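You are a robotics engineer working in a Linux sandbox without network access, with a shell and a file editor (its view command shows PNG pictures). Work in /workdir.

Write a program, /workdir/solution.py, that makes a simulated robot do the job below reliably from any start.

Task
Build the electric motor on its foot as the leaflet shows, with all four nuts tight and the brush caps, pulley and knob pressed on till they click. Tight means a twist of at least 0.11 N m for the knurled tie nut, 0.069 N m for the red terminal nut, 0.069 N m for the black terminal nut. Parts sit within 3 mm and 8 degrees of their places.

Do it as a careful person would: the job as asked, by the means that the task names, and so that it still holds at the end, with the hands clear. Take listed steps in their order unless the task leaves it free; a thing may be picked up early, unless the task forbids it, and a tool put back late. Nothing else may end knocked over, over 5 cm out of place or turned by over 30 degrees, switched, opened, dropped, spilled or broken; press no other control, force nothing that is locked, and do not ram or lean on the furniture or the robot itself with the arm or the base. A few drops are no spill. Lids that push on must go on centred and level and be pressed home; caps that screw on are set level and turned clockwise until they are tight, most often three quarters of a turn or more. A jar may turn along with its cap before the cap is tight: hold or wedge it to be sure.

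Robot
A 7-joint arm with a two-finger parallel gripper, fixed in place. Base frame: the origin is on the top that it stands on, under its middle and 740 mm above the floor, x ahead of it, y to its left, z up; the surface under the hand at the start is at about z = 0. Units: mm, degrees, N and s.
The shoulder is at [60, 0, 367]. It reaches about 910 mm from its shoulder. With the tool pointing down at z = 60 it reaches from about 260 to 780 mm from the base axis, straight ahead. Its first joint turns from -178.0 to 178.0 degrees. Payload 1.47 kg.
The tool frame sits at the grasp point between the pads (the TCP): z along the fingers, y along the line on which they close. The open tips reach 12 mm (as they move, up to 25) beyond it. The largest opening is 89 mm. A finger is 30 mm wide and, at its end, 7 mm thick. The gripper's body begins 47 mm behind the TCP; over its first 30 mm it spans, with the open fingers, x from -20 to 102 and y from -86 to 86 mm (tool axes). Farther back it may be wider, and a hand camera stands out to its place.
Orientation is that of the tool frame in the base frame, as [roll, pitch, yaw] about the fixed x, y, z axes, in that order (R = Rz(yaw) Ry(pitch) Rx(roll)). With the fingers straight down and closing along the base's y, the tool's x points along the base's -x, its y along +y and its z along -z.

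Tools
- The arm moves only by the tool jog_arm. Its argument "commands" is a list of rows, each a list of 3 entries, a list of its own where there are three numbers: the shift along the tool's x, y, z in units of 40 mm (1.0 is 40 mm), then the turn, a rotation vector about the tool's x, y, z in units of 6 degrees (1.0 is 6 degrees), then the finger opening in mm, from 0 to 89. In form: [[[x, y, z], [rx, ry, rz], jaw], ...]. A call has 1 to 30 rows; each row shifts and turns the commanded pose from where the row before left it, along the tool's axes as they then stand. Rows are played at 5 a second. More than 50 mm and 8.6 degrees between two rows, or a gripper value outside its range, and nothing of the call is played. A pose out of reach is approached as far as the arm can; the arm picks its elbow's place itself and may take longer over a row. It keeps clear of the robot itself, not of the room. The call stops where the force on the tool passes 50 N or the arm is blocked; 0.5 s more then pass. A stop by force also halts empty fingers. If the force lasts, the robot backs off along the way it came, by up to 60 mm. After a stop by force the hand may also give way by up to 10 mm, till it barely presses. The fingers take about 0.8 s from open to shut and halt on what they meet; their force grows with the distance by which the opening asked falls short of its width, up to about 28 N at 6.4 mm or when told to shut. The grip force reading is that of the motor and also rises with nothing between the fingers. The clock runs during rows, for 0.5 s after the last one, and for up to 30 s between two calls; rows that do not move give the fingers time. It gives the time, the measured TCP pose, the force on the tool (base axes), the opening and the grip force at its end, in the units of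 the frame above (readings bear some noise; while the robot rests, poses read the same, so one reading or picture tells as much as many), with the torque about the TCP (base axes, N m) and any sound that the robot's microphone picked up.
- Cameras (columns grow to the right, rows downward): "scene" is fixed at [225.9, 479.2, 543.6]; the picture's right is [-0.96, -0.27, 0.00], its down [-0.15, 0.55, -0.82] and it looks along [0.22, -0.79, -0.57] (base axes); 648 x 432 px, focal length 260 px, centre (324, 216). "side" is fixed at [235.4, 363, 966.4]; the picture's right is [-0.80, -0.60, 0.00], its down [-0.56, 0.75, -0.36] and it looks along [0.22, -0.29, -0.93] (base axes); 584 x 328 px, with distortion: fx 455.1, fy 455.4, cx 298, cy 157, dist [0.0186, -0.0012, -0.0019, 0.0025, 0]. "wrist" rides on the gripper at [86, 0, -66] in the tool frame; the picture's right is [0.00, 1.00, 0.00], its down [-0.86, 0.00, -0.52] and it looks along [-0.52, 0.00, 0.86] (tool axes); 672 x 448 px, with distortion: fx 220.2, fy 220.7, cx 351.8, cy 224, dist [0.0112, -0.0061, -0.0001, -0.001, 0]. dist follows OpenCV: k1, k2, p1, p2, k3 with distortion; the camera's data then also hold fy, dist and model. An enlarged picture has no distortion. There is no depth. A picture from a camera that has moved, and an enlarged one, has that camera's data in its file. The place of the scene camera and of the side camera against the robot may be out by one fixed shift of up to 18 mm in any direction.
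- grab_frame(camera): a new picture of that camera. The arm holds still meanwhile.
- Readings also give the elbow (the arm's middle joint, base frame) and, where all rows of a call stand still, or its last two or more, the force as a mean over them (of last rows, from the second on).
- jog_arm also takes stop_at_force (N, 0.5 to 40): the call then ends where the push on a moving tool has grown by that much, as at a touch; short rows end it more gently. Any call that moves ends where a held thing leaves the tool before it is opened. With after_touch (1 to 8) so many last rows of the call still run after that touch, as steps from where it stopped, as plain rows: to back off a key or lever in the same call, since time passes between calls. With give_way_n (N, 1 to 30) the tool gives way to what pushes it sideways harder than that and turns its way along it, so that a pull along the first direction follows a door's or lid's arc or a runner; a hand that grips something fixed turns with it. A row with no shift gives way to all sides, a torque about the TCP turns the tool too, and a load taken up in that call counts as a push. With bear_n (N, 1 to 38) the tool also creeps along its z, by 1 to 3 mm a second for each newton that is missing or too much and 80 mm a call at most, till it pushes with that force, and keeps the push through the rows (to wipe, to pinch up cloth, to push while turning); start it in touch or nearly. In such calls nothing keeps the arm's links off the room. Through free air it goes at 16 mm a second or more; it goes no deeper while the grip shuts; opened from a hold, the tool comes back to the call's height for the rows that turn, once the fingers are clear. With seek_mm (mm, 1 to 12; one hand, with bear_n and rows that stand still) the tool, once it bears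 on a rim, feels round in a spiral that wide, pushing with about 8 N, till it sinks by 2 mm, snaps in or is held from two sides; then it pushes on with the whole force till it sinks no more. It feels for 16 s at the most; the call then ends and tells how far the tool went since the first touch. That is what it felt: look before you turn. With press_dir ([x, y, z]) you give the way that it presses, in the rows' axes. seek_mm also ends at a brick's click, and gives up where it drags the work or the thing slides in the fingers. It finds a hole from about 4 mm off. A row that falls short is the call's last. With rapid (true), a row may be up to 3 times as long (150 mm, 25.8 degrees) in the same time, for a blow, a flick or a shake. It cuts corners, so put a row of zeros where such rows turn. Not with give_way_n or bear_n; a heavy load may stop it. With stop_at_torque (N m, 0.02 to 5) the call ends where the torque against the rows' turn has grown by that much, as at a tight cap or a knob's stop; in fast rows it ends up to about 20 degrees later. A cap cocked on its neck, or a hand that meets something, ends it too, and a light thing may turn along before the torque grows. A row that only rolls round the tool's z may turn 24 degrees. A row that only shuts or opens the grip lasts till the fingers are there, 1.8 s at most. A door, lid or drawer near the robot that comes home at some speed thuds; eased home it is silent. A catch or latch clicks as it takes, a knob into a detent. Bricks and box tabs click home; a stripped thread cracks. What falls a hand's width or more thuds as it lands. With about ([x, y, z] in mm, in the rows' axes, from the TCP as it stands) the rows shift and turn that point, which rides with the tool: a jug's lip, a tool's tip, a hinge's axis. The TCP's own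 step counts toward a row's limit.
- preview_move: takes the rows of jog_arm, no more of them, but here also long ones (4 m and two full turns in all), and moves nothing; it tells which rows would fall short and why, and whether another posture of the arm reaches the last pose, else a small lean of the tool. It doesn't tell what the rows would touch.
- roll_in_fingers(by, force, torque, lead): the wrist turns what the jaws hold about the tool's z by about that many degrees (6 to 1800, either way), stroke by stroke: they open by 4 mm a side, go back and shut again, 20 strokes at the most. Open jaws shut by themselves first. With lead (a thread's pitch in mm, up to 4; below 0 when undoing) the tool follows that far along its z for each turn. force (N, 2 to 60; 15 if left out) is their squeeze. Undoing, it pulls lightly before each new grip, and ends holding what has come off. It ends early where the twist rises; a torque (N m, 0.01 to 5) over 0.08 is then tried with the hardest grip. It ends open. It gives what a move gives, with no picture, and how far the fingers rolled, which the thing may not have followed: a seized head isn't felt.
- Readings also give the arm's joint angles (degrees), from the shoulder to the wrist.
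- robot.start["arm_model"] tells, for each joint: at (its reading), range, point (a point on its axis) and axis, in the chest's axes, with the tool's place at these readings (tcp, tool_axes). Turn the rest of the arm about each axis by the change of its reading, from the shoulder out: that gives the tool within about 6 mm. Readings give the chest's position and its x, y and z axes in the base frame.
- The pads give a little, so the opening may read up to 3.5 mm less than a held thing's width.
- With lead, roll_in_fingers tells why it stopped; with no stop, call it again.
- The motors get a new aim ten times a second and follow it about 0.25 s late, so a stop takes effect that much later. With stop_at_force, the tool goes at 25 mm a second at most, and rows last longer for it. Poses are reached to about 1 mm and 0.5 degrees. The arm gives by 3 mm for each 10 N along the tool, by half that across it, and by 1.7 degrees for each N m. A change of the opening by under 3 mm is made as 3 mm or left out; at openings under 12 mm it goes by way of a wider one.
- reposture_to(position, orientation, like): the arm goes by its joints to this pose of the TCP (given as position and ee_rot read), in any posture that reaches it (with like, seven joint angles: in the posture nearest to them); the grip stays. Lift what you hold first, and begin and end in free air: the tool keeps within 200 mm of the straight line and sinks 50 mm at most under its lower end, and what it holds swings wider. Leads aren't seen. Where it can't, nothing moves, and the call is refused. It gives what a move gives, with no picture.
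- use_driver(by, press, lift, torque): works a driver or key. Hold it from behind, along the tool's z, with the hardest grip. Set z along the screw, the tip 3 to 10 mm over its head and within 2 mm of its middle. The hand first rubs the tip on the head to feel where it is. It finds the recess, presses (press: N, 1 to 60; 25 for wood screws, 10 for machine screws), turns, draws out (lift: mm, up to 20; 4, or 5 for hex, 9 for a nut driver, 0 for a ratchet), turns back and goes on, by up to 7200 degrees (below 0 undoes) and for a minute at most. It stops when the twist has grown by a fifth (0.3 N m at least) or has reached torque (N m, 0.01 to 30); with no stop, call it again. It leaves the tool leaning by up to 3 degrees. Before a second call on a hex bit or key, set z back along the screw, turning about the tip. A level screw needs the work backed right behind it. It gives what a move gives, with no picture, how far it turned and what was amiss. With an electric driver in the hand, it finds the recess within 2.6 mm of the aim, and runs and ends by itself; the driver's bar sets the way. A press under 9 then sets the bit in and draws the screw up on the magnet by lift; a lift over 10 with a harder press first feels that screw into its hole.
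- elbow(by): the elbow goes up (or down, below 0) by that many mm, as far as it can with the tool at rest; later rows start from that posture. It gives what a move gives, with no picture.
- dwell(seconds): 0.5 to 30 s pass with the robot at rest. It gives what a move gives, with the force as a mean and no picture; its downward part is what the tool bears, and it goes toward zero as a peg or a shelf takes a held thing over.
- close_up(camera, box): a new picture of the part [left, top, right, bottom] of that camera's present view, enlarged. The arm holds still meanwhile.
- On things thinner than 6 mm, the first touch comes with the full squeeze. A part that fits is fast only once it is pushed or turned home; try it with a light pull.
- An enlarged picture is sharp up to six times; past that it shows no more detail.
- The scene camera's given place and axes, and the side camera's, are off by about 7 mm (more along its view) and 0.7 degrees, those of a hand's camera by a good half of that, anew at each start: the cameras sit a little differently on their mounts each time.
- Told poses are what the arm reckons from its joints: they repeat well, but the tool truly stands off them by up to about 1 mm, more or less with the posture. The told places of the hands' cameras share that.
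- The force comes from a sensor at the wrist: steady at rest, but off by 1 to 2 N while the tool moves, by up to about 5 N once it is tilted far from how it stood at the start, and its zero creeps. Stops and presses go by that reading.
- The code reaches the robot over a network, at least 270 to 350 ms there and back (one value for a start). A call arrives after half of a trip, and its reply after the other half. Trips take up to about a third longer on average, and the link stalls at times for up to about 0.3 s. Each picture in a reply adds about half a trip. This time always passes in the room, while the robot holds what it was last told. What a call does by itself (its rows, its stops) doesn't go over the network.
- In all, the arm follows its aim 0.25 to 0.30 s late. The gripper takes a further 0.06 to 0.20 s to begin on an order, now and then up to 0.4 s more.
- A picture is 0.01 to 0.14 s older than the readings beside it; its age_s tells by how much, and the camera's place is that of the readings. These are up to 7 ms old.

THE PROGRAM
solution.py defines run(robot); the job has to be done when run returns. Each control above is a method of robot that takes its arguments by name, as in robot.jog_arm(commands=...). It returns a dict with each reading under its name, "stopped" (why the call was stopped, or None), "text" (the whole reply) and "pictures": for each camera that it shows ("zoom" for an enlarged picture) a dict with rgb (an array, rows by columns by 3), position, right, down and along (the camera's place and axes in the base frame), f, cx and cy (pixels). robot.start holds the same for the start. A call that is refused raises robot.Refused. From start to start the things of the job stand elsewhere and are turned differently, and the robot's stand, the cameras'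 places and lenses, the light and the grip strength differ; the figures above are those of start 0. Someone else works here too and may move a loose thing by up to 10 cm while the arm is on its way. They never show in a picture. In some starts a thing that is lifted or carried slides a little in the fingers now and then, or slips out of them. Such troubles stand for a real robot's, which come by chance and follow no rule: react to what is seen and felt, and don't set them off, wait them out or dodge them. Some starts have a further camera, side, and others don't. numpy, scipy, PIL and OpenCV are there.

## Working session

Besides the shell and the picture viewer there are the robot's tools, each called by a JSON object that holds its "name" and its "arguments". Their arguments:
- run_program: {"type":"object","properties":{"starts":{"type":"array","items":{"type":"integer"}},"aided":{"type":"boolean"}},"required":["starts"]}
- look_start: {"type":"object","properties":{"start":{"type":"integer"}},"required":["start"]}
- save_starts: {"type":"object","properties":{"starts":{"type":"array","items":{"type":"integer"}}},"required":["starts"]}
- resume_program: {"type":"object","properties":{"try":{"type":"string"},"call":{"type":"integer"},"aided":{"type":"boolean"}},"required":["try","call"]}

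Start 0 reads:
time: 0.0
position: [439.7, -145.9, 337.9]
ee_rot: [180.0, 0.1, 180.0]
contact_force: [0.0, 0.0, 0.0]
ft_torque: [0.0, 0.0, 0.0]
finger_gap: 88.8
gripper_force: 0.1
joint angles: [-51.7, -14.2, 28.4, 128.2, 7.5, 64.5, 152.7]
elbow: [63.0, 37.1, 662.1]
chest position: [0.2, 0.1, 367.1]
chest axes: [[1.0, -0.0002, 0.0], [0.0002, 1.0, 0.0], [0.0, 0.0, 1.0]]
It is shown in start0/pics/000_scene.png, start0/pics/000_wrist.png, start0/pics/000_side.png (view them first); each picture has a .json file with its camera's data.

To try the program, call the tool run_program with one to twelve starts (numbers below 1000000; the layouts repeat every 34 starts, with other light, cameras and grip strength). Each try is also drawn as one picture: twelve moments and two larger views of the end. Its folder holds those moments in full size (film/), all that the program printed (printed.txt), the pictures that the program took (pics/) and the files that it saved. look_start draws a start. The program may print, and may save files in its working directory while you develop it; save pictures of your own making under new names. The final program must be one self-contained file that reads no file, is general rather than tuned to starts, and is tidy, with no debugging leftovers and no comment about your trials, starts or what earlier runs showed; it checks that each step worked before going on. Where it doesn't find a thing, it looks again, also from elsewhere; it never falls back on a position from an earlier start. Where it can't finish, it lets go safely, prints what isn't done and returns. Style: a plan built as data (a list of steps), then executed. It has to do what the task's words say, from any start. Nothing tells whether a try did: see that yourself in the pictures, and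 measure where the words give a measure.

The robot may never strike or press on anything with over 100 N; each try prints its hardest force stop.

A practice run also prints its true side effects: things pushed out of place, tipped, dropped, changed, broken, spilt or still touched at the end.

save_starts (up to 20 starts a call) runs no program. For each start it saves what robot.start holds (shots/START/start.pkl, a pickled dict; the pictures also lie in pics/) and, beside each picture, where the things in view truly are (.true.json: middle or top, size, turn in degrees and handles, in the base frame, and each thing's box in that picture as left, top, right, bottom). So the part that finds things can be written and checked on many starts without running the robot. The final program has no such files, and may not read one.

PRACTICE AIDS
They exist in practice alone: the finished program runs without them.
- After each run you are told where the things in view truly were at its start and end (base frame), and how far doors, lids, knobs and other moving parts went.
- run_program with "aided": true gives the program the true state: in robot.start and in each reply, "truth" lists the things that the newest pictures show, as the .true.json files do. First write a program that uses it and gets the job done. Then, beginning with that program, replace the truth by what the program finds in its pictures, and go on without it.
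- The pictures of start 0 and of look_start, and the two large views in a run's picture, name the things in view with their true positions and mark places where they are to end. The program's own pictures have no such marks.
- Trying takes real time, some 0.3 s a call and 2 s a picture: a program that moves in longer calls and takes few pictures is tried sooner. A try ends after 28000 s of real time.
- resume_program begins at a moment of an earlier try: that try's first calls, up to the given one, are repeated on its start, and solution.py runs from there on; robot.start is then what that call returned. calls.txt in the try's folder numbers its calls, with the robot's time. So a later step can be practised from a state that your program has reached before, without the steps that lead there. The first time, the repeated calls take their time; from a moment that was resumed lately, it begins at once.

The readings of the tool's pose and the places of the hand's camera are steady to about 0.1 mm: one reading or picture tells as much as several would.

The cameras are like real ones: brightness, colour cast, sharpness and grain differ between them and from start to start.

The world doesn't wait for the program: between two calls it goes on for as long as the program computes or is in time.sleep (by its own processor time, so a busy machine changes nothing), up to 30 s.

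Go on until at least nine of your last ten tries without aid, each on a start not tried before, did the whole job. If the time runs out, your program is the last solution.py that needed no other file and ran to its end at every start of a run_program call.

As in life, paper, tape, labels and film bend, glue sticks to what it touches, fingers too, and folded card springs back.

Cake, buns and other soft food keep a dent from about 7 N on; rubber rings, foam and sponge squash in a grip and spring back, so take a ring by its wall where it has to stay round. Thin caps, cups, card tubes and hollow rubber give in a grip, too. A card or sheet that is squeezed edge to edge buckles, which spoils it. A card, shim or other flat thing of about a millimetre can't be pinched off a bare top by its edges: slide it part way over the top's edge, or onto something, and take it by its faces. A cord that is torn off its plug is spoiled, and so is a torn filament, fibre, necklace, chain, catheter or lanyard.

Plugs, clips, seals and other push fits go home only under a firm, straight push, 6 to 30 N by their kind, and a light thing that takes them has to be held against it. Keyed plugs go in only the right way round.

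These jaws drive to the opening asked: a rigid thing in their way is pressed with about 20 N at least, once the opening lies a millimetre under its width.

```bash
cd /workdir; ls -laR . | head -50; nproc; free -g; python3 -c "import numpy, scipy, cv2, PIL; print(numpy.__version__, scipy.__version__, cv2.__version__, PIL.__version__)"; python3 --version; pip list 2>/dev/null
```

```text
.:
total 16
drwxr-xr-x  4 agent agent 4096 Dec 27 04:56 .
drwxr-xr-x 22 root  root  4096 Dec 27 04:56 ..
drwxr-xr-x  2 agent agent 4096 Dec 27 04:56 pics
drwxr-xr-x  3 agent agent 4096 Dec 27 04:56 start0

./pics:
total 8
drwxr-xr-x 2 agent agent 4096 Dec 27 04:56 .
drwxr-xr-x 4 agent agent 4096 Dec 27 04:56 ..

./start0:
total 12
drwxr-xr-x 3 agent agent 4096 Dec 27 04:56 .
drwxr-xr-x 4 agent agent 4096 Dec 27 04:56 ..
drwxr-xr-x 2 agent agent 4096 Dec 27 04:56 pics

./start0/pics:
total 1140
drwxr-xr-x 2 agent agent   4096 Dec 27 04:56 .
drwxr-xr-x 3 agent agent   4096 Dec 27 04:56 ..
-rw-r--r-- 1 agent agent    196 Jan  1  1970 000_scene.json
-rw-r--r-- 1 agent agent 453891 Jan  1  1970 000_scene.png
-rw-r--r-- 1 agent agent    275 Jan  1  1970 000_side.json
-rw-r--r-- 1 agent agent 292897 Jan  1  1970 000_side.png
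-rw-r--r-- 1 agent agent    267 Jan  1  1970 000_wrist.json
-rw-r--r-- 1 agent agent 395684 Jan  1  1970 000_wrist.png
2
               total        used        free      shared  buff/cache   available
Mem:               3           0           3           0           0           3
Swap:              0           0           0
2.3.5 1.16.1 4.12.0 12.3.0
Python 3.13.15
```

View /workdir/start0/pics/000_scene.png

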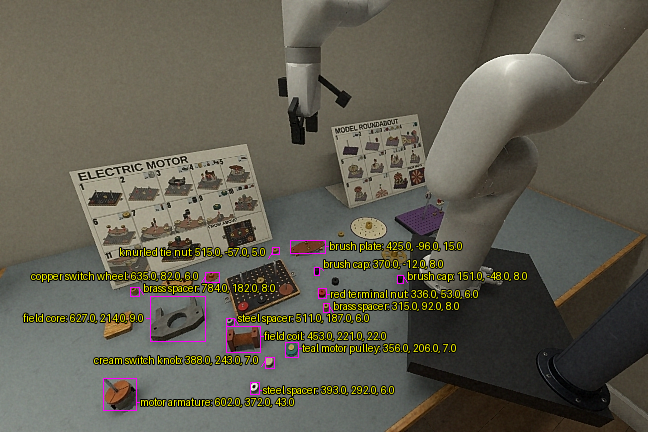

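View /workdir/start0/pics/000_wrist.png

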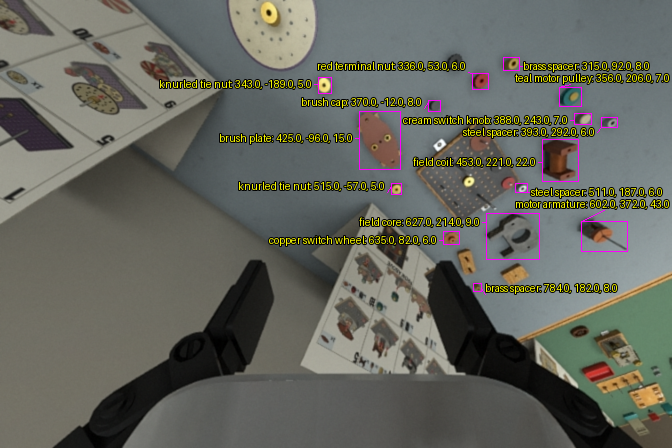

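View /workdir/start0/pics/000_side.png

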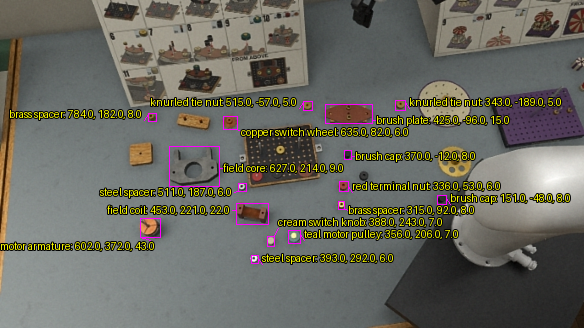

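{"name": "save_starts", "arguments": {"starts": [0,1,2,3,4,5,6,7,8,9,10,11,12,13,14,15,16,17,18,19]}}

```text
shots/0: start.pkl, pics/000_scene.true.json, pics/000_wrist.true.json, pics/000_side.true.json
shots/1: start.pkl, pics/000_scene.true.json, pics/000_wrist.true.json, pics/000_side.true.json
shots/2: start.pkl, pics/000_scene.true.json, pics/000_wrist.true.json, pics/000_side.true.json
shots/3: start.pkl, pics/000_scene.true.json, pics/000_wrist.true.json, pics/000_side.true.json
shots/4: start.pkl, pics/000_scene.true.json, pics/000_wrist.true.json, pics/000_side.true.json
shots/5: start.pkl, pics/000_scene.true.json, pics/000_wrist.true.json, pics/000_side.true.json
shots/6: start.pkl, pics/000_scene.true.json, pics/000_wrist.true.json, pics/000_side.true.json
shots/7: start.pkl, pics/000_scene.true.json, pics/000_wrist.true.json, pics/000_side.true.json
shots/8: start.pkl, pics/000_scene.true.json, pics/000_wrist.true.json, pics/000_side.true.json
shots/9: start.pkl, pics/000_scene.true.json, pics/000_wrist.true.json, pics/000_side.true.json
shots/10: start.pkl, pics/000_scene.true.json, pics/000_wrist.true.json, pics/000_side.true.json
shots/11: start.pkl, pics/000_scene.true.json, pics/000_wrist.true.json, pics/000_side.true.json
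shots/12: start.pkl, pics/000_scene.true.json, pics/000_wrist.true.json, pics/000_side.true.json
shots/13: start.pkl, pics/000_scene.true.json, pics/000_wrist.true.json, pics/000_side.true.json
shots/14: start.pkl, pics/000_scene.true.json, pics/000_wrist.true.json, pics/000_side.true.json
shots/15: start.pkl, pics/000_scene.true.json, pics/000_wrist.true.json, pics/000_side.true.json
shots/16: start.pkl, pics/000_scene.true.json, pics/000_wrist.true.json, pics/000_side.true.json
shots/17: start.pkl, pics/000_scene.true.json, pics/000_wrist.true.json, pics/000_side.true.json
shots/18: start.pkl, pics/000_scene.true.json, pics/000_wrist.true.json, pics/000_side.true.json
shots/19: start.pkl, pics/000_scene.true.json, pics/000_wrist.true.json, pics/000_side.true.json
```

```bash
cd /workdir; cat start0/pics/*.json; ls -R shots | head -30
```

```text
{"position": [225.9, 479.2, 543.6], "right": [-0.9628, -0.2701, 0.0], "down": [-0.1534, 0.5468, -0.8231], "along": [0.2223, -0.7925, -0.5679], "f": 259.7, "cx": 324.0, "cy": 216.0, "age_s": 0.018}{"position": [235.4, 363.0, 966.4], "right": [-0.8016, -0.5978, 0.0], "down": [-0.5576, 0.7477, -0.3605], "along": [0.2155, -0.2889, -0.9328], "f": 455.1, "cx": 298.0, "cy": 157.0, "fy": 455.4, "dist": [0.0186, -0.0012, -0.0019, 0.0025, 0], "model": "radial", "age_s": 0.037}{"position": [353.5, -146.3, 403.5], "right": [0.0007, 1.0, 0.0005], "down": [0.8553, -0.0009, 0.518], "along": [0.518, 0.0, -0.8553], "f": 220.2, "cx": 351.8, "cy": 224.0, "fy": 220.7, "dist": [0.0112, -0.0061, -0.0001, -0.001, 0], "model": "radial", "age_s": 0.022}shots:
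0
1
10
11
12
13
14
15
16
17
18
19
2
3
4
5
6
7
8
9

shots/0:
pics
start.pkl

shots/0/pics:
000_scene.json
000_scene.png
000_scene.true.json
```

```bash
cd /workdir; cat shots/0/pics/000_side.true.json; echo; cat shots/0/pics/000_wrist.true.json | head -c 1500; python3 -c "
import pickle
d=pickle.load(open('shots/0/start.pkl','rb'))
for k,v in d.items():
    if k=='pictures':
        for c,p in v.items(): print(c,{a:(b if a!='rgb' else b.shape) for a,b in p.items()})
    else: print(k,repr(v))
"
```

```text
{"time_s": 0.0, "things": [{"name": "steel spacer", "centre": [511.0, 187.0, 6.0], "size": [14.0, 14.0, 12.0], "yaw": -116.0, "tilt": 0, "foot_top_z": [0.0, 12.0], "box": [238, 183, 246, 191]}, {"name": "brass spacer", "centre": [315.0, 92.0, 8.0], "size": [14.0, 14.0, 16.0], "yaw": 31.0, "tilt": 0, "foot_top_z": [0.0, 16.0], "box": [338, 201, 344, 209]}, {"name": "steel spacer", "centre": [393.0, 292.0, 6.0], "size": [14.0, 14.0, 12.0], "yaw": 119.0, "tilt": 0, "foot_top_z": [0.0, 12.0], "box": [251, 255, 258, 263]}, {"name": "brass spacer", "centre": [784.0, 182.0, 8.0], "size": [14.0, 14.0, 16.0], "yaw": 110.0, "tilt": 0, "foot_top_z": [0.0, 16.0], "box": [148, 113, 156, 121]}, {"name": "field core", "centre": [627.0, 214.0, 9.0], "size": [104.0, 80.0, 18.0], "yaw": -136.0, "tilt": 0, "foot_top_z": [0.0, 18.0], "box": [169, 146, 219, 186]}, {"name": "field coil", "centre": [453.0, 221.0, 22.0], "size": [59.0, 24.0, 43.0], "yaw": -155.0, "tilt": 0, "foot_top_z": [0.0, 43.0], "box": [236, 203, 268, 224]}, {"name": "motor armature", "centre": [602.0, 372.0, 43.0], "size": [36.0, 36.0, 86.0], "yaw": 165.0, "tilt": 0, "foot_top_z": [0.0, 86.0], "box": [140, 218, 160, 237]}, {"name": "brush plate", "centre": [425.0, -96.0, 15.0], "size": [106.0, 48.0, 11.0], "yaw": -143.0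, "tilt": 0, "foot_top_z": [9.0, 20.0], "box": [325, 104, 372, 123]}, {"name": "copper switch wheel", "centre": [635.0, 82.0, 6.0], "size": [33.0, 33.0, 12.0], "yaw": 75.0, "tilt": 0, "foot_top_z": [0.0, 12.0], "box": [223, 116, 237, 129]}, {"name": "knurled tie nut", "centre": [515.0, -57.0, 5.0], "size": [20.0, 20.0, 10.0], "yaw": -95.0, "tilt": 0, "foot_top_z": [0.0, 10.0], "box": [303, 101, 312, 110]}, {"name": "knurled tie nut", "centre": [343.0, -189.0, 5.0], "size": [20.0, 20.0, 10.0], "yaw": -62.0, "tilt": 0, "foot_top_z": [0.0, 10.0], "box": [395, 100, 405, 110]}, {"name": "brush cap", "centre": [370.0, -12.0, 8.0], "size": [14.0, 14.0, 16.0], "yaw": 119.0, "tilt": 0, "foot_top_z": [0.0, 17.0], "box": [344, 150, 351, 159]}, {"name": "brush cap", "centre": [151.0, -48.0, 8.0], "size": [14.0, 14.0, 16.0], "yaw": -77.0, "tilt": 0, "foot_top_z": [0.0, 17.0], "box": [437, 195, 446, 204]}, {"name": "teal motor pulley", "centre": [356.0, 206.0, 7.0], "size": [26.0, 26.0, 13.0], "yaw": 145.0, "tilt": 0, "foot_top_z": [0.0, 13.0], "box": [288, 230, 300, 243]}, {"name": "cream switch knob", "centre": [388.0, 243.0, 7.0], "size": [16.0, 16.0, 13.0], "yaw": 17.0, "tilt": 0, "foot_top_z": [0.0, 13.0], "box": [267, 236, 274, 246]}, {"name": "red terminal nut", "centre": [336.0, 53.0, 6.0], "size": [20.0, 20.0, 12.0], "yaw": 26.0, "tilt": 0, "foot_top_z": [0.0, 12.0], "box": [339, 181, 348, 191]}]}
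{"time_s": 0.0, "things": [{"name": "steel spacer", "centre": [511.0, 187.0, 6.0], "size": [14.0, 14.0, 12.0], "yaw": -116.0, "tilt": 0, "foot_top_z": [0.0, 12.0], "box": [515, 183, 527, 192]}, {"name": "brass spacer", "centre": [315.0, 92.0, 8.0], "size": [14.0, 14.0, 16.0], "yaw": 31.0, "tilt": 0, "foot_top_z": [0.0, 16.0], "box": [503, 57, 519, 70]}, {"name": "steel spacer", "centre": [393.0, 292.0, 6.0], "size": [14.0, 14.0, 12.0], "yaw": 119.0, "tilt": 0, "foot_top_z": [0.0, 12.0], "box": [601, 117, 617, 127]}, {"name": "brass spacer", "centre": [784.0, 182.0, 8.0], "size": [14.0, 14.0, 16.0], "yaw": 110.0, "tilt": 0, "foot_top_z": [0.0, 16.0], "box": [473, 283, 481, 291]}, {"name": "field core", "centre": [627.0, 214.0, 9.0], "size": [104.0, 80.0, 18.0], "yaw": -136.0, "tilt": 0, "foot_top_z": [0.0, 18.0], "box": [486, 213, 539, 259]}, {"name": "field coil", "centre": [453.0, 221.0, 22.0], "size": [59.0, 24.0, 43.0], "yaw": -155.0, "tilt": 0, "foot_top_z": [0.0, 43.0], "box": [542, 139, 578, 181]}, {"name": "motor armature", "centre": [602.0, 372.0, 43.0], "size": [36.0, 36.0, 86.0], "yaw": 165.0, "tilt": 0, "foot_top_z": [0.0, 86.0], "box": [581, 221, 627, 251]}, {"name": "brush plate", "centre": [425.0, -96.0, 15.0], "size": [106.0, 48.0, 11.0], "yaw": -143.0, "tilt": 0, "foot_top_z": [9.0, 20.0], "box": [359, 111, 400, 169]}, {"name": "copper switch wheel", "centre": [635.0, 82.0, 6.0], "size": [33.0, 33.0, 12.0], "yaw": 75.0, "tilt": 0, "foot_top_z": [0.0, 12.0], "bstopped None
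text 'time: 0.0\nposition: [439.7, -145.9, 337.9]\nee_rot: [180.0, 0.1, 180.0]\ncontact_force: [0.0, 0.0, 0.0]\nft_torque: [0.0, 0.0, 0.0]\nfinger_gap: 88.8\ngripper_force: 0.1\njoint angles: [-51.7, -14.2, 28.4, 128.2, 7.5, 64.5, 152.7]\nelbow: [63.0, 37.1, 662.1]\nchest position: [0.2, 0.1, 367.1]\nchest axes: [[1.0, -0.0002, 0.0], [0.0002, 1.0, 0.0], [0.0, 0.0, 1.0]]'
time 0.0
position [439.7, -145.9, 337.9]
ee_rot [180.0, 0.1, 180.0]
contact_force [0.0, 0.0, 0.0]
ft_torque [0.0, 0.0, 0.0]
finger_gap 88.8
gripper_force 0.1
joint angles [-51.7, -14.2, 28.4, 128.2, 7.5, 64.5, 152.7]
elbow [63.0, 37.1, 662.1]
chest position [0.2, 0.1, 367.1]
chest axes [[1.0, -0.0002, 0.0], [0.0002, 1.0, 0.0], [0.0, 0.0, 1.0]]
scene {'position': array([225.9, 479.2, 543.6]), 'right': array([-0.9628, -0.2701,  0.    ]), 'down': array([-0.1534,  0.5468, -0.8231]), 'along': array([ 0.2223, -0.7925, -0.5679]), 'f': 259.7, 'cx': 324.0, 'cy': 216.0, 'age_s': 0.018, 'rgb': (432, 648, 3)}
wrist {'position': array([ 353.5, -146.3,  403.5]), 'right': array([7.e-04, 1.e+00, 5.e-04]), 'down': array([ 0.8553, -0.0009,  0.518 ]), 'along': array([ 0.518 ,  0.    , -0.8553]), 'f': 220.2, 'cx': 351.8, 'cy': 224.0, 'fy': 220.7, 'dist': array([ 0.0112, -0.0061, -0.0001, -0.001 ,  0.    ]), 'model': 'radial', 'age_s': 0.022, 'rgb': (448, 672, 3)}
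side {'position': array([235.4, 363. , 966.4]), 'right': array([-0.8016, -0.5978,  0.    ]), 'down': array([-0.5576,  0.7477, -0.3605]), 'along': array([ 0.2155, -0.2889, -0.9328]), 'f': 455.1, 'cx': 298.0, 'cy': 157.0, 'fy': 455.4, 'dist': array([ 0.0186, -0.0012, -0.0019,  0.0025,  0.    ]), 'model': 'radial', 'age_s': 0.037, 'rgb': (328, 584, 3)}
arm_model {'at': [-51.74, -14.22, 28.42, 128.19, 7.49, 64.5, 152.74], 'range': [[-175.0, 175.0], [-116.0, 118.0], [-175.0, 175.0], [-3.0, 181.0], [-175.0, 175.0], [-95.0, 178.0], [-175.0, 175.0]], 'point': [[60.0, 0.0, 0.0], [60.0, 0.0, 0.0], [15.4, 56.5, 284.1], [62.8, 36.8, 295.4], [371.6, -111.1, 217.7], [371.6, -111.1, 217.7], [439.3, -145.9, 120.8]], 'axis': [[0.0, 0.0, 1.0], [0.7852, 0.6192, 0.0], [-0.1521, 0.1929, 0.9694], [0.4049, 0.9069, -0.1169], [0.8027, -0.4137, -0.4296], [0.4585, 0.8887, 0.0008], [0.0013, 0.0002, -1.0]], 'slides': [False, False, False, False, False, False, False], 'tcp': [439.5, -145.9, -29.0], 'tool_axes': [[-1.0, 0.0004, -0.0013], [0.0004, 1.0, 0.0002], [0.0013, 0.0002, -1.0]]}
```

{"name": "save_starts", "arguments": {"starts": [20,21,22,23,24,25,26,27,28,29,30,31,32,33]}}

```text
shots/20: start.pkl, pics/000_scene.true.json, pics/000_wrist.true.json, pics/000_side.true.json
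shots/21: start.pkl, pics/000_scene.true.json, pics/000_wrist.true.json, pics/000_side.true.json
shots/22: start.pkl, pics/000_scene.true.json, pics/000_wrist.true.json, pics/000_side.true.json
shots/23: start.pkl, pics/000_scene.true.json, pics/000_wrist.true.json, pics/000_side.true.json
shots/24: start.pkl, pics/000_scene.true.json, pics/000_wrist.true.json, pics/000_side.true.json
shots/25: start.pkl, pics/000_scene.true.json, pics/000_wrist.true.json, pics/000_side.true.json
shots/26: start.pkl, pics/000_scene.true.json, pics/000_wrist.true.json, pics/000_side.true.json
shots/27: start.pkl, pics/000_scene.true.json, pics/000_wrist.true.json, pics/000_side.true.json
shots/28: start.pkl, pics/000_scene.true.json, pics/000_wrist.true.json, pics/000_side.true.json
shots/29: start.pkl, pics/000_scene.true.json, pics/000_wrist.true.json, pics/000_side.true.json
shots/30: start.pkl, pics/000_scene.true.json, pics/000_wrist.true.json, pics/000_side.true.json
shots/31: start.pkl, pics/000_scene.true.json, pics/000_wrist.true.json, pics/000_side.true.json
shots/32: start.pkl, pics/000_scene.true.json, pics/000_wrist.true.json, pics/000_side.true.json
shots/33: start.pkl, pics/000_scene.true.json, pics/000_wrist.true.json, pics/000_side.true.json
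```

```bash
cd /workdir; mkdir -p v; cat > mont.py <<'E'
import sys, cv2, numpy as np
def mont(files, cols, out, scale=1.0, label=True):
    ims=[]
    for f in files:
        im=cv2.imread(f) if isinstance(f,str) else f
        if scale!=1: im=cv2.resize(im,None,fx=scale,fy=scale,interpolation=cv2.INTER_AREA if scale<1 else cv2.INTER_CUBIC)
        if label and isinstance(f,str): cv2.putText(im,'/'.join(f.split('/')[-3:]),(4,14),0,0.45,(0,255,255),1)
        ims.append(im)
    h=max(i.shape[0] for i in ims); w=max(i.shape[1] for i in ims)
    rows=(len(ims)+cols-1)//cols
    M=np.zeros((rows*h,cols*w,3),np.uint8)
    for k,i in enumerate(ims):
        M[k//cols*h:k//cols*h+i.shape[0],k%cols*w:k%cols*w+i.shape[1]]=i
    cv2.imwrite(out,M)
if __name__=='__main__':
    mont(sys.argv[4:],int(sys.argv[2]),sys.argv[1],float(sys.argv[3]))
E
python3 mont.py v/a.png 3 1 $(for i in 0 1 2 3 4 5 6 7 8; do echo shots/$i/pics/000_scene.png; done)
python3 - <<'E'
import json,pickle,glob
for s in range(34):
    d=pickle.load(open(f'shots/{s}/start.pkl','rb'))
    names={}
    for f in glob.glob(f'shots/{s}/pics/*.true.json'):
        for t in json.load(open(f))['things']:
            names[(t['name'],tuple(t['centre']))]=t
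    print(s,d['position'],d['ee_rot'],list(d['pictures']),len(names), d['pictures']['wrist']['f'],d['pictures']['scene']['position'], d['pictures']['wrist']['rgb'].shape)
    print('    ',sorted(set(k[0] for k in names)) if s<2 else '')
E
```

```text
0 [439.7, -145.9, 337.9] [180.0, 0.1, 180.0] ['scene', 'wrist', 'side'] 16 220.2 [225.9 479.2 543.6] (448, 672, 3)
     ['brass spacer', 'brush cap', 'brush plate', 'copper switch wheel', 'cream switch knob', 'field coil', 'field core', 'knurled tie nut', 'motor armature', 'red terminal nut', 'steel spacer', 'teal motor pulley']
1 [256.2, -273.8, 301.5] [180.0, 0.0, 179.9] ['scene', 'wrist', 'side'] 16 220.2 [ 220.4 -487.6  535.5] (448, 672, 3)
     ['brass spacer', 'brush cap', 'brush plate', 'carbon brush', 'copper switch wheel', 'field coil', 'field core', 'knurled tie nut', 'motor armature', 'steel spacer', 'teal motor pulley']
2 [370.8, 125.2, 377.0] [-180.0, 0.1, -179.6] ['scene', 'wrist', 'side'] 16 220.2 [  71.8 -497.7  704.2] (448, 672, 3)
     
3 [113.6, 513.1, 318.0] [-180.0, 0.0, 179.9] ['scene', 'wrist', 'side'] 16 220.2 [388.5 642.3 696.3] (448, 672, 3)
     
4 [97.7, 350.3, 333.8] [180.0, 0.0, 179.9] ['scene', 'wrist', 'side'] 16 220.2 [219.7 488.  535.3] (448, 672, 3)
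     
5 [427.9, 9.3, 365.5] [-179.9, 0.1, -180.0] ['scene', 'wrist', 'side'] 16 220.2 [234.3 483.1 544.7] (448, 672, 3)
     
6 [364.1, 143.8, 360.0] [-180.0, -0.1, 179.9] ['scene', 'wrist', 'side'] 16 220.2 [394.9 490.  694.9] (448, 672, 3)
     
7 [279.2, 394.1, 337.7] [-180.0, 0.0, 179.9] ['scene', 'wrist', 'side'] 16 220.2 [ 228.7 -630.   544.1] (448, 672, 3)
     
8 [393.7, 139.1, 377.7] [-180.0, 0.0, 179.9] ['scene', 'wrist', 'side'] 16 220.2 [ 65.  496.6 697.4] (448, 672, 3)
     
9 [151.9, 366.4, 364.1] [179.9, -0.1, 179.9] ['scene', 'wrist', 'side'] 16 220.2 [ 221.  -482.1  699.5] (448, 672, 3)
     
10 [371.8, 102.2, 345.9] [-180.0, -0.1, -180.0] ['scene', 'wrist', 'side'] 16 220.2 [  67.9 -633.8  548.3] (448, 672, 3)
     
11 [100.9, 388.7, 289.9] [-179.9, 0.0, -179.9] ['scene', 'wrist', 'side'] 16 220.2 [ 389.5 -480.4  544.6] (448, 672, 3)
     
12 [435.7, 211.0, 306.2] [180.0, 0.2, 180.0] ['scene', 'wrist', 'side'] 16 220.2 [ 390.8 -632.8  701.1] (448, 672, 3)
     
13 [304.2, 340.3, 275.7] [-180.0, 0.0, 179.9] ['scene', 'wrist', 'side'] 16 220.2 [ 408.2 -481.3  702.1] (448, 672, 3)
     
14 [74.7, 459.2, 375.6] [179.9, 0.0, 180.0] ['scene', 'wrist', 'side'] 16 220.2 [ 225.5 -624.8  714.5] (448, 672, 3)
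     
15 [425.5, 293.6, 334.4] [-180.0, 0.0, -180.0] ['scene', 'wrist', 'side'] 16 220.2 [234.1 496.1 536.9] (448, 672, 3)
     
16 [455.9, -80.4, 327.8] [180.0, -0.1, -180.0] ['scene', 'wrist', 'side'] 16 220.2 [407.9 631.9 541.5] (448, 672, 3)
     
17 [444.9, 179.5, 280.2] [180.0, 0.0, 180.0] ['scene', 'wrist', 'side'] 16 220.2 [  58.8 -480.9  542.9] (448, 672, 3)
     
18 [464.0, 264.7, 301.8] [180.0, 0.1, -180.0] ['scene', 'wrist', 'side'] 16 220.2 [ 218.7 -629.9  701.7] (448, 672, 3)
     
19 [89.1, 405.3, 336.5] [-180.0, 0.0, -180.0] ['scene', 'wrist', 'side'] 16 220.2 [ 233.  -631.6  705.3] (448, 672, 3)
     
20 [454.4, 88.6, 289.5] [-180.0, 0.0, 179.8] ['scene', 'wrist', 'side'] 16 220.2 [ 63.  495.2 536.4] (448, 672, 3)
     
21 [467.5, 258.4, 303.4] [-180.0, 0.0, 179.9] ['scene', 'wrist', 'side'] 16 220.2 [ 67.2 500.  698.8] (448, 672, 3)
     
22 [88.2, 514.6, 286.5] [-179.9, 0.0, 179.9] ['scene', 'wrist', 'side'] 16 220.2 [ 216.6 -482.5  699.3] (448, 672, 3)
     
23 [332.9, 128.9, 278.7] [179.8, 0.1, 179.9] ['scene', 'wrist', 'side'] 16 220.2 [393.8 493.6 694. ] (448, 672, 3)
     
24 [391.9, 242.8, 372.1] [-180.0, 0.0, 179.9] ['scene', 'wrist', 'side'] 16 220.2 [ 64.7 499.3 696.9] (448, 672, 3)
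     
25 [292.6, 403.3, 321.8] [-180.0, 0.0, -180.0] ['scene', 'wrist', 'side'] 16 220.2 [  53.2 -628.7  543.7] (448, 672, 3)
     
26 [432.4, 313.7, 357.2] [180.0, 0.0, 180.0] ['scene', 'wrist', 'side'] 16 220.2 [ 66.4 489.5 701. ] (448, 672, 3)
     
27 [-55.5, -418.5, 345.9] [-180.0, 0.0, -179.9] ['scene', 'wrist', 'side'] 16 220.2 [ 391.  -504.7  694.4] (448, 672, 3)
     
28 [168.2, 365.8, 334.8] [180.0, 0.0, 180.0] ['scene', 'wrist', 'side'] 16 220.2 [392.2 500.4 693.5] (448, 672, 3)
     
29 [460.7, 43.8, 340.6] [180.0, 0.0, 180.0] ['scene', 'wrist', 'side'] 16 220.2 [410.  630.  704.9] (448, 672, 3)
     
30 [432.9, 3.4, 338.7] [180.0, 0.0, 180.0] ['scene', 'wrist', 'side'] 16 220.2 [  52.  -474.8  551.6] (448, 672, 3)
     
31 [446.0, 123.0, 326.7] [179.9, 0.0, -179.9] ['scene', 'wrist', 'side'] 16 220.2 [ 216.9 -479.5  542.6] (448, 672, 3)
     
32 [259.5, -386.1, 339.0] [180.0, 0.0, -179.9] ['scene', 'wrist', 'side'] 16 220.2 [  55.4 -637.6  536.1] (448, 672, 3)
     
33 [412.7, 209.0, 324.2] [-180.0, 0.0, 180.0] ['scene', 'wrist', 'side'] 16 220.2 [ 396.5 -631.3  700.6] (448, 672, 3)
     
```

View /workdir/v/a.png

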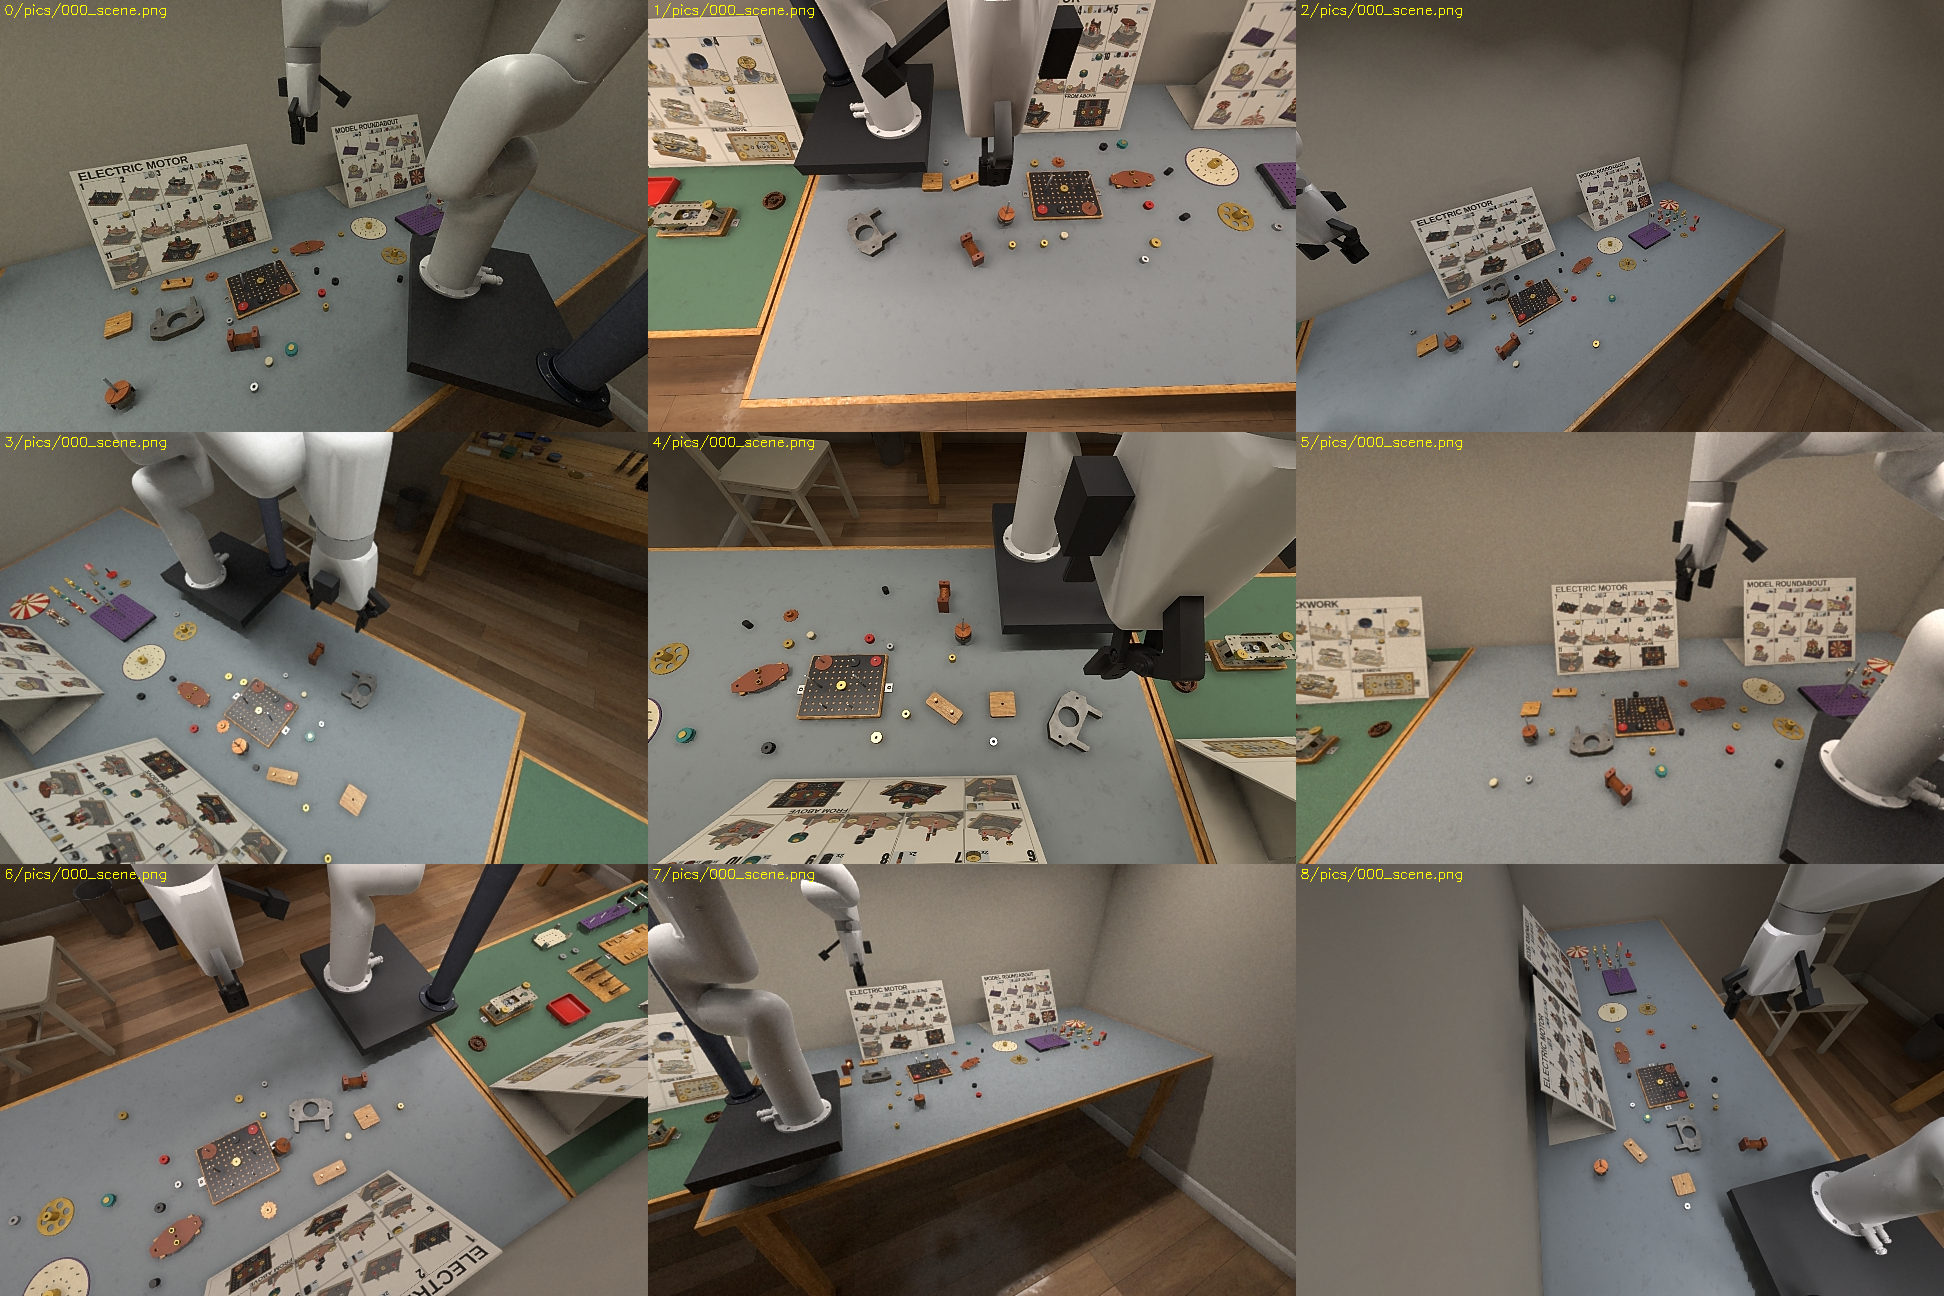

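```bash
cd /workdir; cat > solution.py <<'E'
import numpy as np, cv2
from scipy.spatial.transform import Rotation as Rot
def run(robot):
    print([a for a in dir(robot) if not a.startswith('_')])
    r=robot.close_up(camera='scene',box=[60,135,285,295])
    print(r['text']); print({k:(v if k!='rgb' else v.shape) for k,v in r['pictures']['zoom'].items()})
    r=robot.close_up(camera='scene',box=[70,150,180,225])
    r=robot.close_up(camera='scene',box=[160,140,270,215])
    r=robot.close_up(camera='scene',box=[80,205,190,290])
    r=robot.close_up(camera='scene',box=[170,190,280,270])
    r=robot.close_up(camera='scene',box=[210,250,320,325])
    r=robot.jog_arm(commands=[[[0,0,0],[0,0,0],89]])
    print(r['text'], r['pictures'].keys(), r.keys())
    print(r.get('truth'))
E
```

```text
(no output)
```

{"name": "run_program", "arguments": {"starts": [0], "aided": true}}

```text
start 0: the program ran to its end; ended at 4 s after 7 calls; force stops 0; side effects: none; picture: runs/003_start0/film.png
truly, at the start (base frame, mm): steel spacer middle [511.0, 187.0, 6.0], turned -116.0 degrees; brass spacer middle [315.0, 92.0, 8.0], turned 31.0 degrees; steel spacer middle [393.0, 292.0, 6.0], turned 119.0 degrees; brass spacer middle [784.0, 182.0, 8.0], turned 110.0 degrees; field core middle [627.0, 214.0, 9.0], turned -136.0 degrees; field coil middle [453.0, 221.0, 22.0], turned -155.0 degrees; motor armature middle [602.0, 372.0, 43.0], turned 165.0 degrees; brush plate middle [425.0, -96.0, 15.0], turned -143.0 degrees; copper switch wheel middle [635.0, 82.0, 6.0], turned 75.0 degrees; knurled tie nut middle [515.0, -57.0, 5.0], turned -95.0 degrees; knurled tie nut middle [343.0, -189.0, 5.0], turned -62.0 degrees; brush cap middle [370.0, -12.0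, 8.0], turned 119.0 degrees; brush cap middle [151.0, -48.0, 8.0], turned -77.0 degrees; teal motor pulley middle [356.0, 206.0, 7.0], turned 145.0 degrees; cream switch knob middle [388.0, 243.0, 7.0], turned 17.0 degrees; red terminal nut middle [336.0, 53.0, 6.0], turned 26.0 degrees
truly, at the end (base frame, mm): steel spacer middle [511.0, 187.0, 6.0], turned -116.0 degrees; brass spacer middle [315.0, 92.0, 8.0], turned 31.0 degrees; steel spacer middle [393.0, 292.0, 6.0], turned 119.0 degrees; brass spacer middle [784.0, 182.0, 8.0], turned 110.0 degrees; field core middle [627.0, 214.0, 9.0], turned -136.0 degrees; field coil middle [453.0, 221.0, 22.0], turned -155.0 degrees; motor armature middle [602.0, 372.0, 43.0], turned 165.0 degrees; brush plate middle [425.0, -96.0, 15.0], turned -143.0 degrees; copper switch wheel middle [635.0, 82.0, 6.0], turned 75.0 degrees; knurled tie nut middle [515.0, -57.0, 5.0], turned -95.0 degrees; knurled tie nut middle [343.0, -189.0, 5.0], turned -62.0 degrees; brush cap middle [370.0, -12.0, 8.0], turned 119.0 degrees; brush cap middle [151.0, -48.0, 8.0], turned -77.0 degrees; teal motor pulley middle [356.0, 206.0, 7.0], turned 145.0 degrees; cream switch knob middle [388.0, 243.0, 7.0], turned 17.0 degrees; red terminal nut middle [336.0, 53.0, 6.0], turned 26.0 degrees
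, 0.0, 1.0]] dict_keys([]) dict_keys(['stopped', 'text', 'time', 'position', 'ee_rot', 'contact_force', 'mean force', 'ft_torque', 'finger_gap', 'gripper_force', 'joint angles', 'elbow', "joints allow a turn about the tool's z of", 'chest position', 'chest axes', 'truth', 'pictures'])
[{'name': 'steel spacer', 'centre': [511.0, 187.0, 6.0], 'size': [14.0, 14.0, 12.0], 'yaw': -116.0, 'tilt': 0, 'foot_top_z': [0.0, 12.0]}, {'name': 'brass spacer', 'centre': [315.0, 92.0, 8.0], 'size': [14.0, 14.0, 16.0], 'yaw': 31.0, 'tilt': 0, 'foot_top_z': [0.0, 16.0]}, {'name': 'steel spacer', 'centre': [393.0, 292.0, 6.0], 'size': [14.0, 14.0, 12.0], 'yaw': 119.0, 'tilt': 0, 'foot_top_z': [0.0, 12.0]}, {'name': 'brass spacer', 'centre': [784.0, 182.0, 8.0], 'size': [14.0, 14.0, 16.0], 'yaw': 110.0, 'tilt': 0, 'foot_top_z': [0.0, 16.0]}, {'name': 'field core', 'centre': [627.0, 214.0, 9.0], 'size': [104.0, 80.0, 18.0], 'yaw': -136.0, 'tilt': 0, 'foot_top_z': [0.0, 18.0]}, {'name': 'field coil', 'centre': [453.0, 221.0, 22.0], 'size': [59.0, 24.0, 43.0], 'yaw': -155.0, 'tilt': 0, 'foot_top_z': [0.0, 43.0]}, {'name': 'motor armature', 'centre': [602.0, 372.0, 43.0], 'size': [36.0, 36.0, 86.0], 'yaw': 165.0, 'tilt': 0, 'foot_top_z': [0.0, 86.0]}, {'name': 'brush plate', 'centre': [425.0, -96.0, 15.0], 'size': [106.0, 48.0, 11.0], 'yaw': -143.0, 'tilt': 0, 'foot_top_z': [9.0, 20.0]}, {'name': 'copper switch wheel', 'centre': [635.0, 82.0, 6.0], 'size': [33.0, 33.0, 12.0], 'yaw': 75.0, 'tilt': 0, 'foot_top_z': [0.0, 12.0]}, {'name': 'knurled tie nut', 'centre': [515.0, -57.0, 5.0], 'size': [20.0, 20.0, 10.0], 'yaw': -95.0, 'tilt': 0, 'foot_top_z': [0.0, 10.0]}, {'name': 'knurled tie nut', 'centre': [343.0, -189.0, 5.0], 'size': [20.0, 20.0, 10.0], 'yaw': -62.0, 'tilt': 0, 'foot_top_z': [0.0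, 10.0]}, {'name': 'brush cap', 'centre': [370.0, -12.0, 8.0], 'size': [14.0, 14.0, 16.0], 'yaw': 119.0, 'tilt': 0, 'foot_top_z': [0.0, 17.0]}, {'name': 'brush cap', 'centre': [151.0, -48.0, 8.0], 'size': [14.0, 14.0, 16.0], 'yaw': -77.0, 'tilt': 0, 'foot_top_z': [0.0, 17.0]}, {'name': 'teal motor pulley', 'centre': [356.0, 206.0, 7.0], 'size': [26.0, 26.0, 13.0], 'yaw': 145.0, 'tilt': 0, 'foot_top_z': [0.0, 13.0]}, {'name': 'cream switch knob', 'centre': [388.0, 243.0, 7.0], 'size': [16.0, 16.0, 13.0], 'yaw': 17.0, 'tilt': 0, 'foot_top_z': [0.0, 13.0]}, {'name': 'red terminal nut', 'centre': [336.0, 53.0, 6.0], 'size': [20.0, 20.0, 12.0], 'yaw': 26.0, 'tilt': 0, 'foot_top_z': [0.0, 12.0]}]
```

```bash
cd /workdir; ls -R runs | head -50; cat runs/003_start0/printed.txt | head -40; cat runs/003_start0/calls.txt
```

```text
runs:
003_start0

runs/003_start0:
calls.txt
film
film.png
pics
printed.txt
solution.py

runs/003_start0/film:
00_0s.png
01_0s.png
02_0s.png
03_0s.png
04_0s.png
05_0s.png
06_4s.png
07_4s.png
08_4s.png
09_4s.png
10_4s.png
11_4s.png

runs/003_start0/pics:
000_scene.json
000_scene.png
000_side.json
000_side.png
000_wrist.json
000_wrist.png
001_zoom.json
001_zoom.png
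002_zoom.json
002_zoom.png
003_zoom.json
003_zoom.png
004_zoom.json
004_zoom.png
005_zoom.json
005_zoom.png
006_zoom.json
006_zoom.png
['Refused', 'start']
2.70 times; it has an f, cx and cy of its own
{'position': array([225.9, 479.2, 543.6]), 'right': array([-0.9628, -0.2701,  0.    ]), 'down': array([-0.1534,  0.5468, -0.8231]), 'along': array([ 0.2223, -0.7925, -0.5679]), 'f': 701.1, 'cx': 733.0, 'cy': 218.7, 'age_s': 0.031, 'rgb': (432, 648, 3)}
time: 3.6
position: [439.7, -145.8, 337.9]
ee_rot: [180.0, 0.1, 180.0]
contact_force: [0.2, 0.0, 0.0]
mean force: [0.01, -0.06, -0.03]
ft_torque: [0.0, 0.02, 0.0]
finger_gap: 88.8
gripper_force: 0.0
joint angles: [-51.7, -14.2, 28.4, 128.2, 7.5, 64.5, 152.7]
elbow: [63.0, 37.1, 662.1]
joints allow a turn about the tool's z of: [20.0, -330.0]
chest position: [0.2, 0.1, 367.1]
chest axes: [[1.0, 0.0, 0.0], [0.0, 1.0, 0.0], [0.0, 0.0, 1.0]] dict_keys([]) dict_keys(['stopped', 'text', 'time', 'position', 'ee_rot', 'contact_force', 'mean force', 'ft_torque', 'finger_gap', 'gripper_force', 'joint angles', 'elbow', "joints allow a turn about the tool's z of", 'chest position', 'chest axes', 'truth', 'pictures'])
[{'name': 'steel spacer', 'centre': [511.0, 187.0, 6.0], 'size': [14.0, 14.0, 12.0], 'yaw': -116.0, 'tilt': 0, 'foot_top_z': [0.0, 12.0]}, {'name': 'brass spacer', 'centre': [315.0, 92.0, 8.0], 'size': [14.0, 14.0, 16.0], 'yaw': 31.0, 'tilt': 0, 'foot_top_z': [0.0, 16.0]}, {'name': 'steel spacer', 'centre': [393.0, 292.0, 6.0], 'size': [14.0, 14.0, 12.0], 'yaw': 119.0, 'tilt': 0, 'foot_top_z': [0.0, 12.0]}, {'name': 'brass spacer', 'centre': [784.0, 182.0, 8.0], 'size': [14.0, 14.0, 16.0], 'yaw': 110.0, 'tilt': 0, 'foot_top_z': [0.0, 16.0]}, {'name': 'field core', 'centre': [627.0, 214.0, 9.0], 'size': [104.0, 80.0, 18.0],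 'yaw': -136.0, 'tilt': 0, 'foot_top_z': [0.0, 18.0]}, {'name': 'field coil', 'centre': [453.0, 221.0, 22.0], 'size': [59.0, 24.0, 43.0], 'yaw': -155.0, 'tilt': 0, 'foot_top_z': [0.0, 43.0]}, {'name': 'motor armature', 'centre': [602.0, 372.0, 43.0], 'size': [36.0, 36.0, 86.0], 'yaw': 165.0, 'tilt': 0, 'foot_top_z': [0.0, 86.0]}, {'name': 'brush plate', 'centre': [425.0, -96.0, 15.0], 'size': [106.0, 48.0, 11.0], 'yaw': -143.0, 'tilt': 0, 'foot_top_z': [9.0, 20.0]}, {'name': 'copper switch wheel', 'centre': [635.0, 82.0, 6.0], 'size': [33.0, 33.0, 12.0], 'yaw': 75.0, 'tilt': 0, 'foot_top_z': [0.0, 12.0]}, {'name': 'knurled tie nut', 'centre': [515.0, -57.0, 5.0], 'size': [20.0, 20.0, 10.0], 'yaw': -95.0, 'tilt': 0, 'foot_top_z': [0.0, 10.0]}, {'name': 'knurled tie nut', 'centre': [343.0, -189.0, 5.0], 'size': [20.0, 20.0, 10.0], 'yaw': -62.0, 'tilt': 0, 'foot_top_z': [0.0, 10.0]}, {'name': 'brush cap', 'centre': [370.0, -12.0, 8.0], 'size': [14.0, 14.0, 16.0], 'yaw': 119.0, 'tilt': 0, 'foot_top_z': [0.0, 17.0]}, {'name': 'brush cap', 'centre': [151.0, -48.0, 8.0], 'size': [14.0, 14.0, 16.0], 'yaw': -77.0, 'tilt': 0, 'foot_top_z': [0.0, 17.0]}, {'name': 'teal motor pulley', 'centre': [356.0, 206.0, 7.0], 'size': [26.0, 26.0, 13.0], 'yaw': 145.0, 'tilt': 0, 'foot_top_z': [0.0, 13.0]}, {'name': 'cream switch knob', 'centre': [388.0, 243.0, 7.0], 'size': [16.0, 16.0, 13.0], 'yaw': 17.0, 'tilt': 0, 'foot_top_z': [0.0, 13.0]}, {'name': 'red terminal nut', 'centre': [336.0, 53.0, 6.0], 'size': [20.0, 20.0, 12.0], 'yaw': 26.0, 'tilt': 0, 'foot_top_z': [0.0, 12.0]}]
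1 0.2 s close_up
2 0.6 s close_up
3 1.1 s close_up
4 1.5 s close_up
5 2.0 s close_up
6 2.4 s close_up
7 3.6 s jog_arm
```

```bash
cd /workdir; python3 mont.py v/a.png 2 1.5 runs/003_start0/pics/00[1-6]_zoom.png
```

```text
(no output)
```

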